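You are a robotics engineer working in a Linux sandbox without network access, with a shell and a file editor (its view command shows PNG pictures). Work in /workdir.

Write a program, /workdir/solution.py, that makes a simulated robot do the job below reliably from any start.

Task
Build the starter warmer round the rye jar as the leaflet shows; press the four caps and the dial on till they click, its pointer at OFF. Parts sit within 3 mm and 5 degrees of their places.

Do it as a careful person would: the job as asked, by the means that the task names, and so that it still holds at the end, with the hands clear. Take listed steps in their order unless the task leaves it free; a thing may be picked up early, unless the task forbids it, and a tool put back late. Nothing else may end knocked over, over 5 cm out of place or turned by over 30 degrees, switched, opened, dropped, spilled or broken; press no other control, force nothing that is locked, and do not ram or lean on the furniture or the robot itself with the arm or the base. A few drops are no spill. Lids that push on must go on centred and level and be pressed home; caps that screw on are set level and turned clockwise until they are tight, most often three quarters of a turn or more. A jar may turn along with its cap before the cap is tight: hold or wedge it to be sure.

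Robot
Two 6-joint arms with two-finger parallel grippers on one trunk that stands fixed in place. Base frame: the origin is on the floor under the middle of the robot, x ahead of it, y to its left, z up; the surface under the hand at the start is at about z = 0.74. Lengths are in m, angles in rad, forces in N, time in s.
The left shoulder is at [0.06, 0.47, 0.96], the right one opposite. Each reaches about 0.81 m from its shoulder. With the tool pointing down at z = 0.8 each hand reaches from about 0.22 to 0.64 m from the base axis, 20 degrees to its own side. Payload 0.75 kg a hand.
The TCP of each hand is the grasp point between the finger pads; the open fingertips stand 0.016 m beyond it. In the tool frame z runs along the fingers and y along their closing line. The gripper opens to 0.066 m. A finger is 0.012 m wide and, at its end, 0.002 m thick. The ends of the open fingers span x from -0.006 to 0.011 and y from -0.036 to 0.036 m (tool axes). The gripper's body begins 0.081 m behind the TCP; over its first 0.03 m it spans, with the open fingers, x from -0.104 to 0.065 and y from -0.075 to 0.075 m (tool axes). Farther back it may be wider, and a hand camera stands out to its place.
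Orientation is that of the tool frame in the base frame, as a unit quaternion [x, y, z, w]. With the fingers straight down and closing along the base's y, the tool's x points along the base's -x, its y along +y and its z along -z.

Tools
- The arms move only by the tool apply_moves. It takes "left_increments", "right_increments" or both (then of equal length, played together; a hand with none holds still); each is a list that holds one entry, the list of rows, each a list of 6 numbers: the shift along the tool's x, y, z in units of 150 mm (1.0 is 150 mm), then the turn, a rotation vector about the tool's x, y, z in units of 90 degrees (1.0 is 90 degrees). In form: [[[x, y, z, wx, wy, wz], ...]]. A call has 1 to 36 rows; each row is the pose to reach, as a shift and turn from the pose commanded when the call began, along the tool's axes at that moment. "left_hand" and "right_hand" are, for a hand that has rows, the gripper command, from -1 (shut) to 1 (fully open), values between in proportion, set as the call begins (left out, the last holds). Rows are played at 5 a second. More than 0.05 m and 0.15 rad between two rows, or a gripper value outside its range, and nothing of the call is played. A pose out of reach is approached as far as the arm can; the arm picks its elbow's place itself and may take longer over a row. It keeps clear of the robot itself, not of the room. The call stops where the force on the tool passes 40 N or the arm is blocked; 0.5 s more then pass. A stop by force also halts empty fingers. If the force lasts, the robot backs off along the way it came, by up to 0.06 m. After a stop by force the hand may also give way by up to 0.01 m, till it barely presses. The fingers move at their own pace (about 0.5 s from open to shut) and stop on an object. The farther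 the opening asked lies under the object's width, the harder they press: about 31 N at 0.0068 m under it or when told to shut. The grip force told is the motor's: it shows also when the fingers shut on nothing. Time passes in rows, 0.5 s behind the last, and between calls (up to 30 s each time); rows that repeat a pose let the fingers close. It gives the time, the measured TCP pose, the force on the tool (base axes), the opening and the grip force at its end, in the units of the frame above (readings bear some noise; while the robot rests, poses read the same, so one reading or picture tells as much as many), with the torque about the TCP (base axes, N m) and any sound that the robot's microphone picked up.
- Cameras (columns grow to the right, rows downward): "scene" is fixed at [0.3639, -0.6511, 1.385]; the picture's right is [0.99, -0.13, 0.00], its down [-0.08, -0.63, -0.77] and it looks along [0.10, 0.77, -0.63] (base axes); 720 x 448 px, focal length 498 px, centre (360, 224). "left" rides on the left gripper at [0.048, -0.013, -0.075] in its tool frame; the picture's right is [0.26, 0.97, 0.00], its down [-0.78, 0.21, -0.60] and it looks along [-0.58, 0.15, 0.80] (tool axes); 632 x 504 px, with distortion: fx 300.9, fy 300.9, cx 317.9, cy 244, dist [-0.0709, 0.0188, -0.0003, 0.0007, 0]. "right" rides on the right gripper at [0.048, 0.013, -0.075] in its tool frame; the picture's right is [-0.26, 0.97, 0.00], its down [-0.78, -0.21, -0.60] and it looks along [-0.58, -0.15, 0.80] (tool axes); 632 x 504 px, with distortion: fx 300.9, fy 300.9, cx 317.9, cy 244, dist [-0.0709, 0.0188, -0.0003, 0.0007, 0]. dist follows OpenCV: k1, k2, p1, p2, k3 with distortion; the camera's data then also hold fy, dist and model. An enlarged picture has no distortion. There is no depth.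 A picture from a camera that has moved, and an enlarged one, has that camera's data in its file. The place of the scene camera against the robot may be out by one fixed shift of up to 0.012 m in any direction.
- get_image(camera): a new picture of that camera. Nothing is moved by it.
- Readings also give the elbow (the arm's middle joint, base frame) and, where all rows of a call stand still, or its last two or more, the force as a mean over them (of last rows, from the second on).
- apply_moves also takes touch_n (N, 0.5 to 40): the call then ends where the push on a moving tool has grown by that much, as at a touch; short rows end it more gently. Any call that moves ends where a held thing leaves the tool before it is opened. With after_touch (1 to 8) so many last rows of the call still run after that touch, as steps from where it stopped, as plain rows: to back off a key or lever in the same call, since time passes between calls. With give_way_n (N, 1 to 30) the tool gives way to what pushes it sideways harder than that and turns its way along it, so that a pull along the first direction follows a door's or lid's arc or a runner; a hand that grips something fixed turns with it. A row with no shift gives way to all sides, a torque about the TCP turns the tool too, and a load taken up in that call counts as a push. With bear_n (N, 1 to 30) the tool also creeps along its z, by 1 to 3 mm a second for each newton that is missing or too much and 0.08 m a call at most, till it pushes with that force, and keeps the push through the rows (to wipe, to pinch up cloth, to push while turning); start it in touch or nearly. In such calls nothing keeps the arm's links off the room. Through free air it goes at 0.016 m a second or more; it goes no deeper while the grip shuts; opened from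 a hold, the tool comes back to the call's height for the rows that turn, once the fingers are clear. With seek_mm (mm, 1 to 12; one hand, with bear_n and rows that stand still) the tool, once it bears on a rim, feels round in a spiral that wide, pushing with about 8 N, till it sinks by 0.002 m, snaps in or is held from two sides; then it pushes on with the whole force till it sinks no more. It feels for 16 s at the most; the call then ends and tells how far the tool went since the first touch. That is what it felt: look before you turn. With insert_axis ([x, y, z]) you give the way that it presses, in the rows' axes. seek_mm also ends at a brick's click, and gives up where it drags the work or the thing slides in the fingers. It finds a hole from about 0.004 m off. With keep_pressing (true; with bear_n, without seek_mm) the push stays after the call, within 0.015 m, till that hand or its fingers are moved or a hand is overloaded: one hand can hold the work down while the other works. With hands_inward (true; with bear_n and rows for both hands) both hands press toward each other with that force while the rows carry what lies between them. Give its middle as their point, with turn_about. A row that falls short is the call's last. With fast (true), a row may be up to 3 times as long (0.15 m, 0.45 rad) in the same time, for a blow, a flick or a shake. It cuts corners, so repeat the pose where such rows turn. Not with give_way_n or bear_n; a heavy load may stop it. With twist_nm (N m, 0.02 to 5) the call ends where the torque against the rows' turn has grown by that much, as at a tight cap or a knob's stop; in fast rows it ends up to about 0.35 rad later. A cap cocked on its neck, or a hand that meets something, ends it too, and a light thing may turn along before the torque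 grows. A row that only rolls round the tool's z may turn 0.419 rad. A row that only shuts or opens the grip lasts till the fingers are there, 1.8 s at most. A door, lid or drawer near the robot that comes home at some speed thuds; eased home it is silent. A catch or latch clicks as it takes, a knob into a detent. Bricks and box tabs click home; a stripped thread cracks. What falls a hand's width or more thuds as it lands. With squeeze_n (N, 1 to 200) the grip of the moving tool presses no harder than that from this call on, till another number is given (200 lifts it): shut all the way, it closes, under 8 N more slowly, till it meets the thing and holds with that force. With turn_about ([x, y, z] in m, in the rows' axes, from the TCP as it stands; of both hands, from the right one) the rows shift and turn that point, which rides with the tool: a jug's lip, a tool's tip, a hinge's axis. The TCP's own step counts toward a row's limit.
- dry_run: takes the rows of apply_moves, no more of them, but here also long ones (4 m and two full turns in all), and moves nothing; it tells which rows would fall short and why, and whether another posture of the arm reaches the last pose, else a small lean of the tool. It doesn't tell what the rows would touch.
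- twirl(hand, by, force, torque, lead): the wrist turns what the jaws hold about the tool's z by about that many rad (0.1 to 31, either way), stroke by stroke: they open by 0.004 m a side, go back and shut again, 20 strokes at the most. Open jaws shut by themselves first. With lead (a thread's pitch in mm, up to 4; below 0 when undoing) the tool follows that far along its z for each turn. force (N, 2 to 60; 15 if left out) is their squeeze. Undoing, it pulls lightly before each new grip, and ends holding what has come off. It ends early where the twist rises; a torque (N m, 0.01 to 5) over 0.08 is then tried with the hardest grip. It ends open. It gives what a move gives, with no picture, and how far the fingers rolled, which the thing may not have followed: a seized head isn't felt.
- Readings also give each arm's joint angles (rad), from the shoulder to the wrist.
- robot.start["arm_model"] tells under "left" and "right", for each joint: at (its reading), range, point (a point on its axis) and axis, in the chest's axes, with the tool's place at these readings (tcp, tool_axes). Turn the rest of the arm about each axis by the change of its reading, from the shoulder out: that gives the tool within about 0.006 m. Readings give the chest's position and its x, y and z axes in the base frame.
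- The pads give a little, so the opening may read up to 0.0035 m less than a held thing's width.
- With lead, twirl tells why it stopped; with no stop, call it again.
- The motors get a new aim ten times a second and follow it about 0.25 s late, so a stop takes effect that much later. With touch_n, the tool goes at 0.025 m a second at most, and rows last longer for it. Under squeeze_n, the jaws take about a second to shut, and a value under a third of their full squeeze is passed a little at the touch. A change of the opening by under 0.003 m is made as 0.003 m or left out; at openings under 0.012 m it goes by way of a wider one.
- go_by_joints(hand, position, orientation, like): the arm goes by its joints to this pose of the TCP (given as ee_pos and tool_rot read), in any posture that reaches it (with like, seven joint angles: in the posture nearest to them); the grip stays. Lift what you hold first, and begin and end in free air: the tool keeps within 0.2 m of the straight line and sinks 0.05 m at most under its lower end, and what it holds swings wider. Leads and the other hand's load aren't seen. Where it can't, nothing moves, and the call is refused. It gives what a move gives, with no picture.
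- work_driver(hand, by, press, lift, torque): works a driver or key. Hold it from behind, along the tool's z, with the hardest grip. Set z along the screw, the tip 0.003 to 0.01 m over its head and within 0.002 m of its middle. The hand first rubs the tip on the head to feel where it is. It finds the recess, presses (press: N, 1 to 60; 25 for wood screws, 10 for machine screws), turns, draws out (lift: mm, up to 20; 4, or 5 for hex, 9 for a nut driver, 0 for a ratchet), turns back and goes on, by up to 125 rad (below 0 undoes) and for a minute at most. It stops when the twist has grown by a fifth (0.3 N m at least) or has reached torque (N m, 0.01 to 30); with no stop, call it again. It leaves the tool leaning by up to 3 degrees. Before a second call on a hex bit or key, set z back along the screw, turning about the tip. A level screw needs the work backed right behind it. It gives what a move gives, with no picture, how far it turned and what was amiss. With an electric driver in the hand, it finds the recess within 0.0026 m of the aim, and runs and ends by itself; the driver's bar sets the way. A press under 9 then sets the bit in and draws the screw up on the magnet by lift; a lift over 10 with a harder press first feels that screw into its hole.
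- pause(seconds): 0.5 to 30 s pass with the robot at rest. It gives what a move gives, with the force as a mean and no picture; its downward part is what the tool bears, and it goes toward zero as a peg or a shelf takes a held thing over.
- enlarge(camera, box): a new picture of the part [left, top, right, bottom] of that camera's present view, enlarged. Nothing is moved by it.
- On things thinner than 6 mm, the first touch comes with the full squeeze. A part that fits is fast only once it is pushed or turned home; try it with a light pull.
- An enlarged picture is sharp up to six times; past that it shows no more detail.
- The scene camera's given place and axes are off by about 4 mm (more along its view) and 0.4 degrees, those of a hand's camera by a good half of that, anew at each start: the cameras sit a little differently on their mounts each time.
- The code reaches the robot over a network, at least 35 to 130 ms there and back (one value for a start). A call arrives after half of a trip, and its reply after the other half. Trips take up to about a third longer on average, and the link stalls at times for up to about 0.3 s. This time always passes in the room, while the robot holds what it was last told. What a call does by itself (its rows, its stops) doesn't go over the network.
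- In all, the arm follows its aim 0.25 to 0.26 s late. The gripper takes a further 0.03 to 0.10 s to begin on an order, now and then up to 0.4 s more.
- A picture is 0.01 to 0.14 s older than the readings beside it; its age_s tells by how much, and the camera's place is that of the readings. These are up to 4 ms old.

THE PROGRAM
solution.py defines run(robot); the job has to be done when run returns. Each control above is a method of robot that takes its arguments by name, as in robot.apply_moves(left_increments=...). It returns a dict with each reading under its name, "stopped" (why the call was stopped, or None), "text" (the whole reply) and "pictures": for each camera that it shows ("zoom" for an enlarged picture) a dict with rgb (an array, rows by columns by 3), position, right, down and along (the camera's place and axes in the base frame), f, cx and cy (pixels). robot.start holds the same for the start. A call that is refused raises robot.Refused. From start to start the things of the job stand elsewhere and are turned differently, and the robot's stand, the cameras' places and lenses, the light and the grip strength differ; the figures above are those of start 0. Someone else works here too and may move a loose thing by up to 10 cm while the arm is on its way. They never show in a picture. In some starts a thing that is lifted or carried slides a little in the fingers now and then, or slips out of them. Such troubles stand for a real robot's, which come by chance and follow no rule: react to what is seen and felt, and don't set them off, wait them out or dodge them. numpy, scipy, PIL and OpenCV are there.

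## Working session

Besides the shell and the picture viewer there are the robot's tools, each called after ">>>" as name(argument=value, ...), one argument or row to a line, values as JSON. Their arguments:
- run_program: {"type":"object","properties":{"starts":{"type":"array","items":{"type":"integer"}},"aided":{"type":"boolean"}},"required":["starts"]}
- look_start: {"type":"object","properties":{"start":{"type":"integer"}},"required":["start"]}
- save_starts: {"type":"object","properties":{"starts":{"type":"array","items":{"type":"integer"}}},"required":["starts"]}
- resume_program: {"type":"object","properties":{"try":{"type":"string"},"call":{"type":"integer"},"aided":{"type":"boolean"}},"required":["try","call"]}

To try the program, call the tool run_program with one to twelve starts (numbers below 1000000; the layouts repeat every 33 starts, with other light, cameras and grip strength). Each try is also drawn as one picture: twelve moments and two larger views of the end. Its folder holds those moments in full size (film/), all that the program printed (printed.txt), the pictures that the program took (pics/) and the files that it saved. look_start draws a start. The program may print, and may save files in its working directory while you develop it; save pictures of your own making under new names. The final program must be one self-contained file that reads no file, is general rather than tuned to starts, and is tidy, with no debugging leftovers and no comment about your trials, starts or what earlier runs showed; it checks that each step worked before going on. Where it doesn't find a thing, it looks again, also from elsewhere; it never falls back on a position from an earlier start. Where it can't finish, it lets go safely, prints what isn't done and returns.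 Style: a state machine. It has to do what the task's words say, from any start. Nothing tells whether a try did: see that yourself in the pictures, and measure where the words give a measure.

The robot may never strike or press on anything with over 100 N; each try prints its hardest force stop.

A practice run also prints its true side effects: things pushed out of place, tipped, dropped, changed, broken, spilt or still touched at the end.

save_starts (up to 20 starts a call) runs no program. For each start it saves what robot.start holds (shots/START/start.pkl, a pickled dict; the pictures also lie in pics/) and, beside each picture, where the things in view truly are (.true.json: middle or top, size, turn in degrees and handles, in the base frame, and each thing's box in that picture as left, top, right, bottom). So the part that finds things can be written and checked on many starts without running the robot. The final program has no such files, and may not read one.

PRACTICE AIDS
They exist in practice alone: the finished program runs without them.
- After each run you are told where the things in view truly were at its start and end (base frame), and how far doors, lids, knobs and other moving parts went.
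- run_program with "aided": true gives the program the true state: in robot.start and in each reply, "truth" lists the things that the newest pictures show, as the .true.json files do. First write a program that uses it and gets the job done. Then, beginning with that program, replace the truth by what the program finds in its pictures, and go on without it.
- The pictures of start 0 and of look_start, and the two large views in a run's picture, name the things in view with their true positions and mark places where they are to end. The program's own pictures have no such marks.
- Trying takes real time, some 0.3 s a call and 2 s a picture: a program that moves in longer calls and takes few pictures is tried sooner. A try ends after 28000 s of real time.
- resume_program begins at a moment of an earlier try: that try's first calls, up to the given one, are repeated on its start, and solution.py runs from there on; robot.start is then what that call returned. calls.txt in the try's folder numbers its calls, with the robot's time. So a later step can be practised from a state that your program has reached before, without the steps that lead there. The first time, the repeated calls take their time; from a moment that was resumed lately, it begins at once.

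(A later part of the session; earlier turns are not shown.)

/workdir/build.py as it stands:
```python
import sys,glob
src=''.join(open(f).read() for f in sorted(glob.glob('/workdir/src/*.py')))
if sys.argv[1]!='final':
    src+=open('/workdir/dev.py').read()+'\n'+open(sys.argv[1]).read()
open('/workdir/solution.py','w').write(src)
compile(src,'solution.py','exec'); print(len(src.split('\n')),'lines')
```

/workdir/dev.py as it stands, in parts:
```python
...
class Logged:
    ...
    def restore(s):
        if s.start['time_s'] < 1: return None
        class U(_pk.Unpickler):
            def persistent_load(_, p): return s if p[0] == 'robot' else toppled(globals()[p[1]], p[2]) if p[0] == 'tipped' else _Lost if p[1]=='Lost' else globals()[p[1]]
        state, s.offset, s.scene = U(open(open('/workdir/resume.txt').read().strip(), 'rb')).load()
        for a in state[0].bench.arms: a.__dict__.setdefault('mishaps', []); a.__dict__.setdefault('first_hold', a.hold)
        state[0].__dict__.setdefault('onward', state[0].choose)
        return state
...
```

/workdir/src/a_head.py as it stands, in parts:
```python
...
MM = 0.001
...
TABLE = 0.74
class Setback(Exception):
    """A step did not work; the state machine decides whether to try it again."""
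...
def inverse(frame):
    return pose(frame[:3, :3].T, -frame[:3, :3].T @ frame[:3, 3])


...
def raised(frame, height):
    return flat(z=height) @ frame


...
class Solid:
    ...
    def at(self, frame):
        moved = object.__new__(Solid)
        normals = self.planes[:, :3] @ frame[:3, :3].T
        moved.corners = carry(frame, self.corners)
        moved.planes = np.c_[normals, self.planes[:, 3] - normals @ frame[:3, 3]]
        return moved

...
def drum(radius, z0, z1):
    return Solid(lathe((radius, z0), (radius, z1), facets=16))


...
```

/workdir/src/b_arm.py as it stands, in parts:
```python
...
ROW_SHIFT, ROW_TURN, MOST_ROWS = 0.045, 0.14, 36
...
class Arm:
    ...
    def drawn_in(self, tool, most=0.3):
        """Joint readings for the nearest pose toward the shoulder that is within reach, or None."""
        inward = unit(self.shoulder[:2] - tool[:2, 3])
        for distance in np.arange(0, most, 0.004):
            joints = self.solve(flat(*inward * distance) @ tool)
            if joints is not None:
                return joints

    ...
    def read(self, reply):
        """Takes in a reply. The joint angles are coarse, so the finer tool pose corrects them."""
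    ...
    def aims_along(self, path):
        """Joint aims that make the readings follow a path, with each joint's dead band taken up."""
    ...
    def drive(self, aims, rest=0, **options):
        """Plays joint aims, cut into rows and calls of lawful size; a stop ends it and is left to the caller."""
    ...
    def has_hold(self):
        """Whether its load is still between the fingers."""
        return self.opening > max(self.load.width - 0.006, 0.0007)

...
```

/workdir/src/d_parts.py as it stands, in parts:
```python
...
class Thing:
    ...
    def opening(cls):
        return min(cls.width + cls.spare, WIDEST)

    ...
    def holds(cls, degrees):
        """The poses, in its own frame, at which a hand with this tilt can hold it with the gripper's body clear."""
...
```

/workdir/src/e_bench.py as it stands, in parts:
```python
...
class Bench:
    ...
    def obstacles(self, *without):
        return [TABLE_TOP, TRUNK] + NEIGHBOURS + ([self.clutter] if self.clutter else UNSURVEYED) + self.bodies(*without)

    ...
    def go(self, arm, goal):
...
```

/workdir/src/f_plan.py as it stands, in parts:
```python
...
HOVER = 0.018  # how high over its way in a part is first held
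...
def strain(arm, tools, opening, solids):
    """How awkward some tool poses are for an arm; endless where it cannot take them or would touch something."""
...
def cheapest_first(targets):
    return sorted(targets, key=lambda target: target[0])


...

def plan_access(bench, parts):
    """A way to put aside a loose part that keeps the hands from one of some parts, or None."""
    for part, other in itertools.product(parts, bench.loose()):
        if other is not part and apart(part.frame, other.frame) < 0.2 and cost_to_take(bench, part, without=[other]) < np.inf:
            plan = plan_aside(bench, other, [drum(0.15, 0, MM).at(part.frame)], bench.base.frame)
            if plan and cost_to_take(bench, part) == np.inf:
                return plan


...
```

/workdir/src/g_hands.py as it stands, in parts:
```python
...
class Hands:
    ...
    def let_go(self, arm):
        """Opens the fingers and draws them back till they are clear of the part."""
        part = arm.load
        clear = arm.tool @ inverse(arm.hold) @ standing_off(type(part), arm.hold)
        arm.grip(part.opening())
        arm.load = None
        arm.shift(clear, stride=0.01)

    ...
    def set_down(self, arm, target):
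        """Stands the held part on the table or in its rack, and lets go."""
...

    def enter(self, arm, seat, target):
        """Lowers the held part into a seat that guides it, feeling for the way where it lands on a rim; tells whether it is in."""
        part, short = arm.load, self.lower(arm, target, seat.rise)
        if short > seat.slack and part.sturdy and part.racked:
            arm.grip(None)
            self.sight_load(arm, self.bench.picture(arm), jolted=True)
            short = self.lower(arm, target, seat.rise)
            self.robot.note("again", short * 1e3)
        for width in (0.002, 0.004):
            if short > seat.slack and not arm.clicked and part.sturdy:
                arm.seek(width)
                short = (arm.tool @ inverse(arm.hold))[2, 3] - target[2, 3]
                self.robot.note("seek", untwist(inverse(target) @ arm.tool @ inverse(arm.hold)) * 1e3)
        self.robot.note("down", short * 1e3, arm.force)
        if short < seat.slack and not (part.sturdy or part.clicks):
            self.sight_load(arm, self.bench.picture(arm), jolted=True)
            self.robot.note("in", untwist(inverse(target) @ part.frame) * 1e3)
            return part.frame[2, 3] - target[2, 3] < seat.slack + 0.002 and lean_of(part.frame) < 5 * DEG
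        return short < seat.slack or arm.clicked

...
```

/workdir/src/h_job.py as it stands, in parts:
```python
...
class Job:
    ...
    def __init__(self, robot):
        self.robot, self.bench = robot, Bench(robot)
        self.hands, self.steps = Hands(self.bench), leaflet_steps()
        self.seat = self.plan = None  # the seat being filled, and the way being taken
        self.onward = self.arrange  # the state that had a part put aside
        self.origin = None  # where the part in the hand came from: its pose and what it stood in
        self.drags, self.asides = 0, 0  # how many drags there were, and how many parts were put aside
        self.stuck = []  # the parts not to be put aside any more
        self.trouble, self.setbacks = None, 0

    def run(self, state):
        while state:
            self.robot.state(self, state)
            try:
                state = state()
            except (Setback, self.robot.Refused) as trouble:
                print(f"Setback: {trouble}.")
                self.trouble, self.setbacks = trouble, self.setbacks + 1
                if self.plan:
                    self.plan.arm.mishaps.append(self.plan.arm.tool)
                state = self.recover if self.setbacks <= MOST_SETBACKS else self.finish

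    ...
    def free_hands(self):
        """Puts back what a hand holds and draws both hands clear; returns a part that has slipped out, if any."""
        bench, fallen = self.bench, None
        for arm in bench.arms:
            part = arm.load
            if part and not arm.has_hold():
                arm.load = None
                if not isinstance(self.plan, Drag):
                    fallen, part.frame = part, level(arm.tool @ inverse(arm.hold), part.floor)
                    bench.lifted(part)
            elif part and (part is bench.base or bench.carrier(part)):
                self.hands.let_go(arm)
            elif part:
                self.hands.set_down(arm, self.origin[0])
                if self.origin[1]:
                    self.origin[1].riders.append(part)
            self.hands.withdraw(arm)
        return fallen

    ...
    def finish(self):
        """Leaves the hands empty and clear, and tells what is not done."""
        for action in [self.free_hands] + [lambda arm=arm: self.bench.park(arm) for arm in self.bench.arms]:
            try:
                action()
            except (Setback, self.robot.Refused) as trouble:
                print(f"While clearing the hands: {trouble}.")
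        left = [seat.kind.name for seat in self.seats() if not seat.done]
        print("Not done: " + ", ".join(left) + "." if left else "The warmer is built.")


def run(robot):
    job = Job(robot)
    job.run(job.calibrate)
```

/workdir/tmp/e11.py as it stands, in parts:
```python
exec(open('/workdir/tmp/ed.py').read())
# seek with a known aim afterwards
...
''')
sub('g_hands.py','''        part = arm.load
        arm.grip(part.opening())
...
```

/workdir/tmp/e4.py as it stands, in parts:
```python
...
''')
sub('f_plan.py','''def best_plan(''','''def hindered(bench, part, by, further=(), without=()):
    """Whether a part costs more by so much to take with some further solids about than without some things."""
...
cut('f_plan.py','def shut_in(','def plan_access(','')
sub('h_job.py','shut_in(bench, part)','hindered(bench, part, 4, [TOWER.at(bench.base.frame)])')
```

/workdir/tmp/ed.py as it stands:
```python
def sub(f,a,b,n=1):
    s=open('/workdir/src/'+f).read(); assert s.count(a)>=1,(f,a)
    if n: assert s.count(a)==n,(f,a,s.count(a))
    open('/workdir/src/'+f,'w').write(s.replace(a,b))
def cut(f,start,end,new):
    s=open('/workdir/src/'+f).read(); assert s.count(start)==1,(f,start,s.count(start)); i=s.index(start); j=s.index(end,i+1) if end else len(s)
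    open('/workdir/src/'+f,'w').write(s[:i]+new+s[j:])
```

```bash
cd /workdir && cat > tmp/e12.py <<'E'
exec(open('/workdir/tmp/ed.py').read())
sub('f_plan.py','''def plan_access(bench, parts):''','''def plan_unloading(bench, arm, keep_off):
    """The pose on the table, off some solids, at which an arm most easily stands the part that it holds."""
    part, solids = arm.load, bench.obstacles(arm.load)
    targets = [(cost + strain(arm, [raised(target, up) @ arm.hold for up in (HOVER, 0)], part.opening(), solids), target)
               for spot in spots_for(bench, arm, part, 6, keep_off) for cost, target in spot]
    if not any(cost < np.inf for cost, _ in targets):
        raise Setback(f"there is no free place for the {part.name}")
    return cheapest_first(targets)[0][1]


def plan_access(bench, parts):''')
sub('g_hands.py','''    def enter(self, arm, seat, target):''','''    def put_back(self, arm, origin, rack):
        """Stands the held part where it came from or, if that fails, on a free spot."""
        part = arm.load
        try:
            self.set_down(arm, origin)
        except Setback:
            if rack or arm.load is None or not arm.has_hold():
                raise
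            self.set_down(arm, plan_unloading(self.bench, arm, [drum(0.03, 0, MM).at(origin)]))
        if rack:
            rack.riders.append(part)

    def abandon(self, arm):
        """Lowers what a hand still holds straight down till it bears on something, and lets go."""
        if arm.load:
            height = (arm.tool @ inverse(arm.hold))[2, 3] - TABLE
            path = [arm.drawn_in(raised(arm.tool, -depth)) for depth in np.linspace(0, height + 0.008, MOST_ROWS - 6)]
            arm.drive(arm.aims_along([joints for joints in path if joints is not None] or [arm.joints]), touching=True, touch_n=8)
            self.let_go(arm)

    def enter(self, arm, seat, target):''')
sub('h_job.py','''                self.hands.set_down(arm, self.origin[0])
                if self.origin[1]:
                    self.origin[1].riders.append(part)
''','''                self.hands.put_back(arm, *self.origin)
''')
cut('h_job.py','''        for action in [self.free_hands]''','''        left = [seat''','''        last = [partial(action, arm) for action in (self.hands.abandon, self.bench.park) for arm in self.bench.arms]
        for action in [self.free_hands] + last:
            try:
                action()
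            except self.troubles as trouble:
                print(f"While clearing the hands: {trouble}.")
''')
sub('h_job.py','except (Setback, self.robot.Refused) as trouble:','except self.troubles as trouble:')
sub('h_job.py','''        self.trouble, self.setbacks = None, 0
''','''        self.trouble, self.setbacks = None, 0
        self.troubles = Setback, robot.Refused, ValueError, IndexError  # the last two from a picture that shows too little
''')
E
python3 tmp/e12.py; sed -n 1,45p src/a_head.py; grep -n "^class Setback" -A16 src/a_head.py
```

```text
"""Builds the starter warmer round the rye jar, in the leaflet's order.

Lengths are in metres and angles in radians. A pose is a 4 x 4 matrix in the robot's base frame.
"""
import itertools
import re
from dataclasses import dataclass
from functools import lru_cache

import cv2
import numpy as np
from scipy.optimize import least_squares
from scipy.spatial import ConvexHull
from scipy.spatial.transform import Rotation

cv2.setNumThreads(1)

MM = 0.001
DEG = np.pi / 180
UP = np.array([0.0, 0.0, 1.0])
TABLE = 0.74


class Setback(Exception):
    """A step did not work; the state machine decides whether to try it again."""


class Lost(Setback):
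    """A thing is not where it was taken to be."""

    def __init__(self, thing, how):
        super().__init__(f"the {thing.name} {how}")
        self.thing = thing


# ---------------------------------------------------------------- poses

def rot(vector):
    return cv2.Rodrigues(np.asarray(vector, float))[0]


def rotvec(matrix):
    return Rotation.from_matrix(matrix).as_rotvec()


24:class Setback(Exception):
25-    """A step did not work; the state machine decides whether to try it again."""
26-
27-
28-class Lost(Setback):
29-    """A thing is not where it was taken to be."""
30-
31-    def __init__(self, thing, how):
32-        super().__init__(f"the {thing.name} {how}")
33-        self.thing = thing
34-
35-
36-# ---------------------------------------------------------------- poses
37-
38-def rot(vector):
39-    return cv2.Rodrigues(np.asarray(vector, float))[0]
40-
```

```bash
cd /workdir && sed -i 's/^from functools import lru_cache/from functools import lru_cache, partial/' src/a_head.py && cat > exp/r_part.py <<'E'
LIMIT=6
def dev_run(robot):
    job,name=robot.restore();job.troubles=(Setback,robot.Refused)
    state=getattr(job,name);real=job.choose;n=[int(open('/workdir/steps.txt').read())]
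    def choose():
        n[0]-=1
        if n[0]<0: raise EOFError
        return real()
    job.choose=choose
    try: job.run(job.choose if name=='choose' else state)
    except EOFError: pass
E
python3 build.py exp/r_part.py; echo 1 > steps.txt; grep -E "^(@|drag|pick)" runs/035_start70/trace.txt | head -14
```

```text
2468 lines
@61 116s arrange
drag pane rack left tilt -0 [0.522 0.166] -> [0.494 0.186] 10
@85 155s arrange
pick heat plate left tilt -0 cost 1.6 [0.273 0.118] -> [0.556 0.308] -60
@134 203s arrange
drag base right tilt 5 [ 0.428 -0.032] -> [0.36  0.052] 8
@165 236s arrange
drag base right tilt 15 [0.38  0.037] -> [0.362 0.047] -0
@187 258s arrange
drag base right tilt 15 [0.377 0.037] -> [0.36  0.047] -0
@208 277s arrange
drag base right tilt 10 [0.372 0.036] -> [0.356 0.048] 1
@231 299s arrange
drag base right tilt 10 [0.376 0.037] -> [0.359 0.048] -0
```

>>> resume_program(
  try="036_start78",
  call=416,
)

```text
start 78: the program ran to its end; ended at 550 s after 0 calls; force stops 0; side effects: none; picture: runs/039_start78/film.png
truly, at the start (base frame, m): warmer base middle [0.473, 0.025, 0.762], turned -90.0 degrees; heat plate middle [0.306, 0.016, 0.746], turned 97.0 degrees; rye starter jar middle [0.643, 0.033, 0.778], turned 157.0 degrees; corner post middle [0.467, 0.292, 0.813], turned -89.0 degrees; corner post middle [0.517, 0.293, 0.813], turned -89.0 degrees; warmer pane middle [0.55, 0.182, 0.794], turned -84.0 degrees; corner post middle [0.567, 0.293, 0.813], turned -89.0 degrees; warmer pane middle [0.595, 0.187, 0.794], turned -84.0 degrees; corner post middle [0.617, 0.293, 0.813], turned -89.0 degrees; warmer pane middle [0.64, 0.191, 0.794], turned -84.0 degrees; top frame middle [0.492, -0.189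, 0.744], turned -18.0 degrees; warmer lid middle [0.597, -0.341, 0.755], turned 127.0 degrees; post cap middle [0.32, -0.047, 0.746], turned 147.0 degrees; post cap middle [0.307, -0.105, 0.746], turned 120.0 degrees; post cap middle [0.386, -0.108, 0.746], turned -153.0 degrees; post cap middle [0.373, -0.173, 0.746], turned 135.0 degrees
truly, at the end (base frame, m): warmer base middle [0.341, 0.02, 0.762], turned -2.0 degrees; heat plate middle [0.342, 0.048, 0.779], turned 64.0 degrees; rye starter jar middle [0.643, 0.033, 0.778], turned 157.0 degrees; corner post middle [0.467, 0.292, 0.813], turned -89.0 degrees; warmer pane middle [0.47, 0.171, 0.794], turned -83.0 degrees; corner post middle [0.517, 0.293, 0.813], turned -89.0 degrees; warmer pane middle [0.514, 0.176, 0.794], turned -83.0 degrees; corner post middle [0.567, 0.293, 0.813], turned -89.0 degrees; warmer pane middle [0.559, 0.182, 0.794], turned -83.0 degrees; corner post middle [0.617, 0.293, 0.813], turned -89.0 degrees; warmer pane middle [0.604, 0.187, 0.794], turned -83.0 degrees; top frame middle [0.492, -0.189, 0.744], turned -18.0 degrees; warmer lid middle [0.597, -0.341, 0.755], turned 127.0 degrees; post cap middle [0.397, -0.282, 0.746], turned 117.0 degrees; post cap middle [0.307, -0.105, 0.746], turned 120.0 degrees; post cap middle [0.296, -0.165, 0.746], turned -138.0 degrees
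Traceback (most recent call last):
  File "solution.py", line 2451, in run
    try: dev_run(robot)
  File "solution.py", line 2466, in dev_run
    try: job.run(job.choose if name=='choose' else state)
  File "solution.py", line 2156, in run
    self.robot.state(self, state)
  File "solution.py", line 2431, in state
    if n in ('arrange', 'choose', 'recover'): s.mark((job, n), n)
  File "solution.py", line 2427, in mark
    P(open('ck_%d.pkl' % n, 'wb')).dump((state, n, s.scene))
AttributeError: Can't get local object 'dev_run.<locals>.choose'
```

```bash
cd /workdir && cat > exp/r_part.py <<'E'
LIMIT=6
def dev_run(robot):
    job,name=robot.restore();job.troubles=(Setback,robot.Refused)
    real=Logged.state;n=[int(open('/workdir/steps.txt').read())]
    def state(s,job,st):
        n[0]-=st.__name__=='choose'
        if n[0]<0: raise EOFError
        real(s,job,st)
    Logged.state=state
    try: job.run(getattr(job,name))
    except EOFError: pass
E
python3 build.py exp/r_part.py; echo 2 > steps.txt
```

```text
2468 lines
```

>>> resume_program(
  try="036_start78",
  call=416,
)

```text
start 78: the program ran to its end; ended at 665 s after 102 calls; force stops 0; side effects: none; picture: runs/040_start78/film.png
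truly, at the start (base frame, m): warmer base middle [0.473, 0.025, 0.762], turned -90.0 degrees; heat plate middle [0.306, 0.016, 0.746], turned 97.0 degrees; rye starter jar middle [0.643, 0.033, 0.778], turned 157.0 degrees; corner post middle [0.467, 0.292, 0.813], turned -89.0 degrees; corner post middle [0.517, 0.293, 0.813], turned -89.0 degrees; warmer pane middle [0.55, 0.182, 0.794], turned -84.0 degrees; corner post middle [0.567, 0.293, 0.813], turned -89.0 degrees; warmer pane middle [0.595, 0.187, 0.794], turned -84.0 degrees; corner post middle [0.617, 0.293, 0.813], turned -89.0 degrees; warmer pane middle [0.64, 0.191, 0.794], turned -84.0 degrees; top frame middle [0.492, -0.189, 0.744], turned -18.0 degrees; warmer lid middle [0.597, -0.341, 0.755], turned 127.0 degrees; post cap middle [0.32, -0.047, 0.746], turned 147.0 degrees; post cap middle [0.307, -0.105, 0.746], turned 120.0 degrees; post cap middle [0.386, -0.108, 0.746], turned -153.0 degrees; post cap middle [0.373, -0.173, 0.746], turned 135.0 degrees
truly, at the end (base frame, m): warmer base middle [0.341, 0.02, 0.762], turned -2.0 degrees; heat plate middle [0.342, 0.048, 0.779], turned 64.0 degrees; rye starter jar middle [0.341, 0.048, 0.823], turned -143.0 degrees; corner post middle [0.467, 0.292, 0.813], turned -89.0 degrees; warmer pane middle [0.47, 0.171, 0.794], turned -83.0 degrees; corner post middle [0.517, 0.293, 0.813], turned -89.0 degrees; warmer pane middle [0.514, 0.176, 0.794], turned -83.0 degrees; corner post middle [0.567, 0.293, 0.813], turned -89.0 degrees; warmer pane middle [0.559, 0.182, 0.794], turned -83.0 degrees; corner post middle [0.617, 0.293, 0.813], turned -89.0 degrees; warmer pane middle [0.604, 0.187, 0.794], turned -83.0 degrees; top frame middle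 [0.492, -0.189, 0.744], turned -18.0 degrees; warmer lid middle [0.597, -0.341, 0.755], turned 127.0 degrees; post cap middle [0.397, -0.282, 0.746], turned 117.0 degrees; post cap middle [0.307, -0.105, 0.746], turned 120.0 degrees; post cap middle [0.296, -0.165, 0.746], turned -138.0 degrees
@416 550s choose
pick jar left tilt 55 cost 9.2 [0.645 0.036] -> [0.372 0.188] 75
   sight jar [ 0.4  0.9  0.5 -0.6  0.  -1.3] 1.0 56
   glide -8.7,1.2,7/2 -5.6,0.4,9/2 -4.4,0.2,9/1 -2.0,0.7,10/1 -1.0,0.2,9/1 -1.3,0.3,9/2 -0.1,-0.6,10/0 0.5,0.3,9/1 -0.1,0.4,9/1 -0.1,0.5,9/3 -0.0,0.7,8/3 -0.4,-0.8,7/2 -0.3,-0.3,5/4 -0.1,-0.2,5/2 -0.0,-0.2,4/2 -0.2,-0.2,3/2 -1.0,0.7,-3/3
   sight jar [-0.  -0.1  0.6 -0.7  0.5 -7.3] 0.87 40
   grip [  2.8   0.5   0.6  61.2 -26.1 -17. ] 52.5
   hold [ 0.4 -1.1 -0.1 -8.4  0.3 49.6] 0.95 36
@473 623s choose
pick jar left tilt -0 cost 0.0 [0.374 0.187] -> [0.344 0.051] -19
   glide 1.2,-1.5,16/-2 1.5,-1.3,16/-2 1.0,-0.2,17/-1 0.8,-0.3,16/-0 0.7,0.0,15/-0 0.7,-0.1,14/1 0.1,0.1,12/2 0.3,-0.2,10/0 0.2,-0.1,9/1 -0.7,-0.2,7/-0 -0.6,0.4,5/1 -0.4,0.1,3/0 -0.5,0.2,0/0 -0.0,-0.4,7/0 0.6,-1.4,6/-0 -0.1,0.3,5/0 0.0,0.3,5/0 -0.2,0.6,4/1 -0.4,1.2,2/1 -0.2,1.0,2/5 0.6,0.5,2/7 0.8,0.4,2/6 1.9,-0.7,2/7 2.0,-0.6,2/7 1.9,-0.7,2/8
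   sight jar [-0.2  0.2 -0.5 -0.5 -1.3 -7.1] 0.94 51
   glide -0.1,-0.0,13/2 0.2,0.2,12/3 0.4,0.1,9/2 0.4,0.1,8/3 0.2,0.1,7/2 -0.2,0.4,5/1 -0.9,0.4,5/2 -1.1,0.8,3/1 0.1,-1.5,2/1 0.6,-1.7,0/2
   sight jar [-0.1  0.1 -0.3 -1.2  0.4  6.3] 0.89 50
   grip [-1.8 -0.8 -0.2  0.4 -7.8 11.1] 52.5
   hold [-0.4 -0.  -0.6 -4.3 -8.9 -1.8] 0.78 31
   base [-0.3  0.1 -0.1  0.1  0.3  1.5] 0.93 82 4
   glide 1.1,-0.9,11/-1 1.4,-1.3,10/0 -0.0,0.6,6/-2 -0.7,1.6,3/-1 -0.6,1.2,2/-1 -0.6,1.2,2/-1 1.4,-1.3,2/-0 0.2,-0.4,1/0 0.0,-0.2,0/-0
   hold [ 0.  -0.   0.1 -6.2 -2.6 -1.9] 0.78 31
   base [ 0.3 -0.4 -0.  -1.  -0.2  1.1] 0.87 77 4
   glide -0.5,0.7,8/-2 -0.6,0.7,5/-0 1.6,-1.9,4/0 0.1,-1.0,3/0 -0.2,0.7,3/-2 0.4,0.2,3/0 0.4,0.1,3/-1 0.6,-0.4,2/-0 0.1,-0.7,2/1 0.1,-0.7,1/1 -0.1,-0.3,0/0
   base [-0.5  0.1 -0.1 -0.4 -0.1 -2.1] 0.8 97 4
   check [-1.1  0.4 -0.1  0.4  0.   0. ] 0.83 45
```

```bash
cd /workdir && echo 0 > steps.txt; echo /workdir/runs/035_start70/ck_134.pkl > resume.txt
```

```text
(no output)
```

>>> resume_program(
  try="035_start70",
  call=134,
)

```text
start 70: the program ran to its end; ended at 297 s after 54 calls; force stops 0; side effects: none; picture: runs/041_start70/film.png
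truly, at the start (base frame, m): warmer base middle [0.402, -0.031, 0.762], turned -98.0 degrees; heat plate middle [0.276, 0.116, 0.746], turned -115.0 degrees; rye starter jar middle [0.561, -0.334, 0.778], turned -60.0 degrees; corner post middle [0.284, 0.308, 0.813], turned -101.0 degrees; warmer pane middle [0.46, 0.177, 0.794], turned -102.0 degrees; corner post middle [0.333, 0.299, 0.813], turned -101.0 degrees; warmer pane middle [0.504, 0.167, 0.794], turned -102.0 degrees; corner post middle [0.382, 0.289, 0.813], turned -101.0 degrees; warmer pane middle [0.548, 0.158, 0.794], turned -102.0 degrees; corner post middle [0.431, 0.28, 0.813], turned -101.0 degrees; warmer pane middle [0.592, 0.149, 0.794], turned -102.0 degrees; top frame middle [0.392, -0.287, 0.744], turned 14.0 degrees; warmer lid middle [0.564, -0.219, 0.755], turned 145.0 degrees; post cap middle [0.248, -0.088, 0.746], turned 80.0 degrees; post cap middle [0.411, -0.165, 0.746], turned 154.0 degrees; post cap middle [0.289, -0.22, 0.746], turned -149.0 degrees
truly, at the end (base frame, m): warmer base middle [0.333, 0.054, 0.762], turned -91.0 degrees; heat plate middle [0.561, 0.302, 0.746], turned -175.0 degrees; rye starter jar middle [0.561, -0.334, 0.778], turned -60.0 degrees; corner post middle [0.284, 0.308, 0.813], turned -101.0 degrees; warmer pane middle [0.433, 0.186, 0.794], turned -92.0 degrees; corner post middle [0.333, 0.299, 0.813], turned -101.0 degrees; warmer pane middle [0.478, 0.183, 0.794], turned -93.0 degrees; corner post middle [0.382, 0.289, 0.813], turned -101.0 degrees; warmer pane middle [0.523, 0.18, 0.794], turned -93.0 degrees; corner post middle [0.431, 0.28, 0.813], turned -101.0 degrees; warmer pane middle [0.568, 0.178, 0.794], turned -93.0 degrees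; top frame middle [0.392, -0.287, 0.744], turned 14.0 degrees; warmer lid middle [0.564, -0.219, 0.755], turned 145.0 degrees; post cap middle [0.248, -0.088, 0.746], turned 80.0 degrees; post cap middle [0.411, -0.165, 0.746], turned 154.0 degrees; post cap middle [0.289, -0.22, 0.746], turned -149.0 degrees
@134 203s arrange
drag base right tilt 5 [ 0.428 -0.032] -> [0.36  0.052] 8
   sight base [ 0.3  0.3 -0.2 -0.2 -0.9  5.3] 0.95 20
   glide -1.4,1.1,11/2 -0.9,-0.2,8/1 -1.0,-0.6,7/1 0.0,0.2,7/2 0.3,0.3,6/3 0.9,0.7,6/2 0.9,-0.3,4/2 0.2,-1.1,3/1 -0.3,-1.5,1/2 -0.5,-1.9,-1/2
   sight base [-0.  -0.3 -0.2 -0.1  0.1 -7.2] 0.93 13
   grip [ 0.4 -1.9  1.5  3.2  4.5  0.7] 9.6
   drag [6.3 7.8 0.  0.  0.  0.9] 1.0 [ 9.5  1.5 -1.3] 9.6
   drag [  1.4   1.7   0.    0.    0.  -10.6] 1.0 [-1.6 -6.3 -1.9] 9.6
   drag [ 5.2 11.4  0.   0.   0.  -8.6] 1.0 [ 3.  -8.7  2.7] 9.6
   drag [ -1.1  -0.1   0.    0.    0.  -22.2] 1.0 [ -2.3 -11.2   1.1] 9.6
   drag [ 4.3  8.3  0.   0.   0.  -9.9] 1.0 [ -0.6 -11.5   0.1] 9.6
   drag [  4.4   9.9   0.    0.    0.  -19.4] 1.0 [  0.5 -14.1   1.4] 9.6
   drag [ -2.4   0.9   0.    0.    0.  -12.5] 1.0 [ 8.3  2.2 -4.5] 9.6
@168 241s arrange
```

```bash
cd /workdir; cat build.py; cat exp/r_job.py; wc -l src/*.py
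```

```text
import sys,glob
src=''.join(open(f).read() for f in sorted(glob.glob('/workdir/src/*.py')))
if sys.argv[1]!='final':
    src+=open('/workdir/dev.py').read()+'\n'+open(sys.argv[1]).read()
open('/workdir/solution.py','w').write(src)
compile(src,'solution.py','exec'); print(len(src.split('\n')),'lines')
LIMIT=6
def dev_run(robot):
    # the long log goes to a file; only setbacks and the end are printed
    import builtins
    out=open('trace.txt','w');real=builtins.print
    def both(*a,**k):
        real(*a,**k,file=out,flush=True)
        t=' '.join(map(str,a))
        if t.startswith(('Setback','Not done','The warmer','While','Traceback','REFUSED')) or 'Error' in t or 'thud' in t: real('@%d'%(robot.offset+len(robot.log)-1),t[-500:] if 'Error' in t else t[:130])
    globals()['print']=both
    job,name=robot.restore() or (Job(robot),'calibrate')
    try: job.run(getattr(job,name))
    except EOFError: pass
   202 src/a_head.py
   294 src/b_arm.py
   311 src/c_view.py
   383 src/d_parts.py
   329 src/e_bench.py
   347 src/f_plan.py
   263 src/g_hands.py
   254 src/h_job.py
  2383 total
```

```bash
cd /workdir; cp -r src bak/src_042; rm -f resume.txt; python3 build.py exp/r_job.py; cat dev.py; df -h . | tail -1; du -sh runs
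```

```text
2470 lines


# ================================================================ development harness
import sys, pickle as _pk, time as _tm, os as _os, traceback as _tb
class _Lost(Lost):
    def __init__(s,*a): Exception.__init__(s,*a)
class Logged:
    def __init__(s, robot):
        s._r = robot; s.start = robot.start; s.Refused = robot.Refused; s.log = []; s.truth = robot.start.get('truth'); s.offset = 0; s.scene = robot.start.get('pictures', {}).get('scene')
        s.log.append(('start', {}, s._slim(robot.start), 0))
    def _slim(s, r):
        d = {a: b for a, b in r.items() if a != 'pictures'}
        d['pictures'] = {c: {a: b for a, b in p.items() if a != 'rgb'} for c, p in r.get('pictures', {}).items()}
        return d
    def __getattr__(s, name):
        if name.startswith('_'): raise AttributeError(name)
        def call(**k):
            t = _tm.time()
            try: r = getattr(s._r, name)(**k)
            except s.Refused as e:
                s.log.append((name, k, {'refused': str(e)}, 0)); print('REFUSED', e); raise
            s.log.append((name, k, s._slim(r), _tm.time() - t))
            if r.get('truth'): s.truth = r['truth']
            extra = [l for l in r['text'].split('\n') if not l.startswith(('time_s', 'left_', 'right_', 'chest', 'left joints', 'right joints', 'taken', 'stops so far')) and 'of its own' not in l]
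            if extra: print('   [%d %.1fs]' % (s.offset + len(s.log) - 1, r.get('time_s', 0)), ' | '.join(extra)[:400])
            return r
        return call
    def note(s, *a):
        if a[0] == 'glide':
            s.trail = getattr(s, '_trail', []); s._trail = s.trail + ['%.1f,%.1f,%.0f/%.0f' % (*a[1], a[2][2])]; return
        if getattr(s, '_trail', None): print('   glide', ' '.join(s._trail)); s._trail = []
        print('  ', *[np.round(x, 1) if isinstance(x, (np.ndarray, np.floating)) else x for x in a])
    def spy(s, p, half=0.09):
        c = s.scene
        v = View(c); u = v.pixels(np.array(p)); h = half * v.focal / np.linalg.norm(np.array(p) - v.eye)
        s.enlarge(camera='scene', box=[int(x) for x in np.clip([u[0] - h * 1.6, u[1] - h, u[0] + h * 1.6, u[1] + h], 0, [720, 448, 720, 448])])
    def mark(s, state, label):
        n = s.offset + len(s.log) - 1
        class P(_pk.Pickler):
            def persistent_id(_, o):
                if o is s: return ('robot',)
                if isinstance(o, type) and o.__name__ == 'Tipped': return ('tipped', o.upright.__name__, o.tip)
                if isinstance(o, type) and globals().get(o.__name__) is o and o.__module__ == __name__: return ('class', o.__name__)
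        P(open('ck_%d.pkl' % n, 'wb')).dump((state, n, s.scene))
        print('@%d %.0fs %s' % (n, max(l[2].get('time_s', 0) for l in s.log[-4:]), label))
    def state(s, job, state):
        n = state.__name__
        if n in ('arrange', 'choose', 'recover'): s.mark((job, n), n)
        if n == 'drag':
            p = job.plan; print(n, p.thing.name, p.arm.name, 'tilt %.0f' % (np.arcsin(-p.hold[2, 0]) / DEG), p.thing.frame[:2, 3].round(3), '->', p.path[-1][:2, 3].round(3), '%.0f' % (wrap(yaw_of(p.path[-1]) - yaw_of(p.thing.frame)) / DEG))
        if n in ('pick', 'reseat', 'push'):
            p = job.plan; print(n, p.part.name, p.arm.name, 'tilt %.0f cost %.1f' % (np.arcsin(-p.hold[2, 0]) / DEG, p.cost), p.part.frame[:2, 3].round(3), '->', p.target[:2, 3].round(3), '%.0f' % (wrap(yaw_of(p.target) - yaw_of(p.part.frame)) / DEG))
        if n == 'recover': s.troubles = getattr(s, '_troubles', []); s._troubles = s.troubles + ['@%d %s' % (s.offset + len(s.log) - 1, job.trouble)]
        if n == 'recover' and len(s._troubles) > LIMIT: raise EOFError
    def restore(s):
        if s.start['time_s'] < 1: return None
        class U(_pk.Unpickler):
            def persistent_load(_, p): return s if p[0] == 'robot' else toppled(globals()[p[1]], p[2]) if p[0] == 'tipped' else _Lost if p[1]=='Lost' else globals()[p[1]]
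        state, s.offset, s.scene = U(open(open('/workdir/resume.txt').read().strip(), 'rb')).load()
        for a in state[0].bench.arms: a.__dict__.setdefault('mishaps', []); a.__dict__.setdefault('first_hold', a.hold)
        state[0].__dict__.setdefault('onward', state[0].choose)
        return state
    def save(s):
        _pk.dump(s.log, open('log.pkl', 'wb'))
def run(robot):
    robot = Logged(robot)
    np.set_printoptions(precision=4, suppress=True, linewidth=200)
    try: dev_run(robot)
    except Exception: print('\n'.join(l for l in _tb.format_exc().split('\n') if '~~' not in l and '^^' not in l)[-900:])
    finally:
        robot.save(); sys.stdout.write('#' * 0)

/dev/vda        252G   14G   68G  18% /
13G	runs
```

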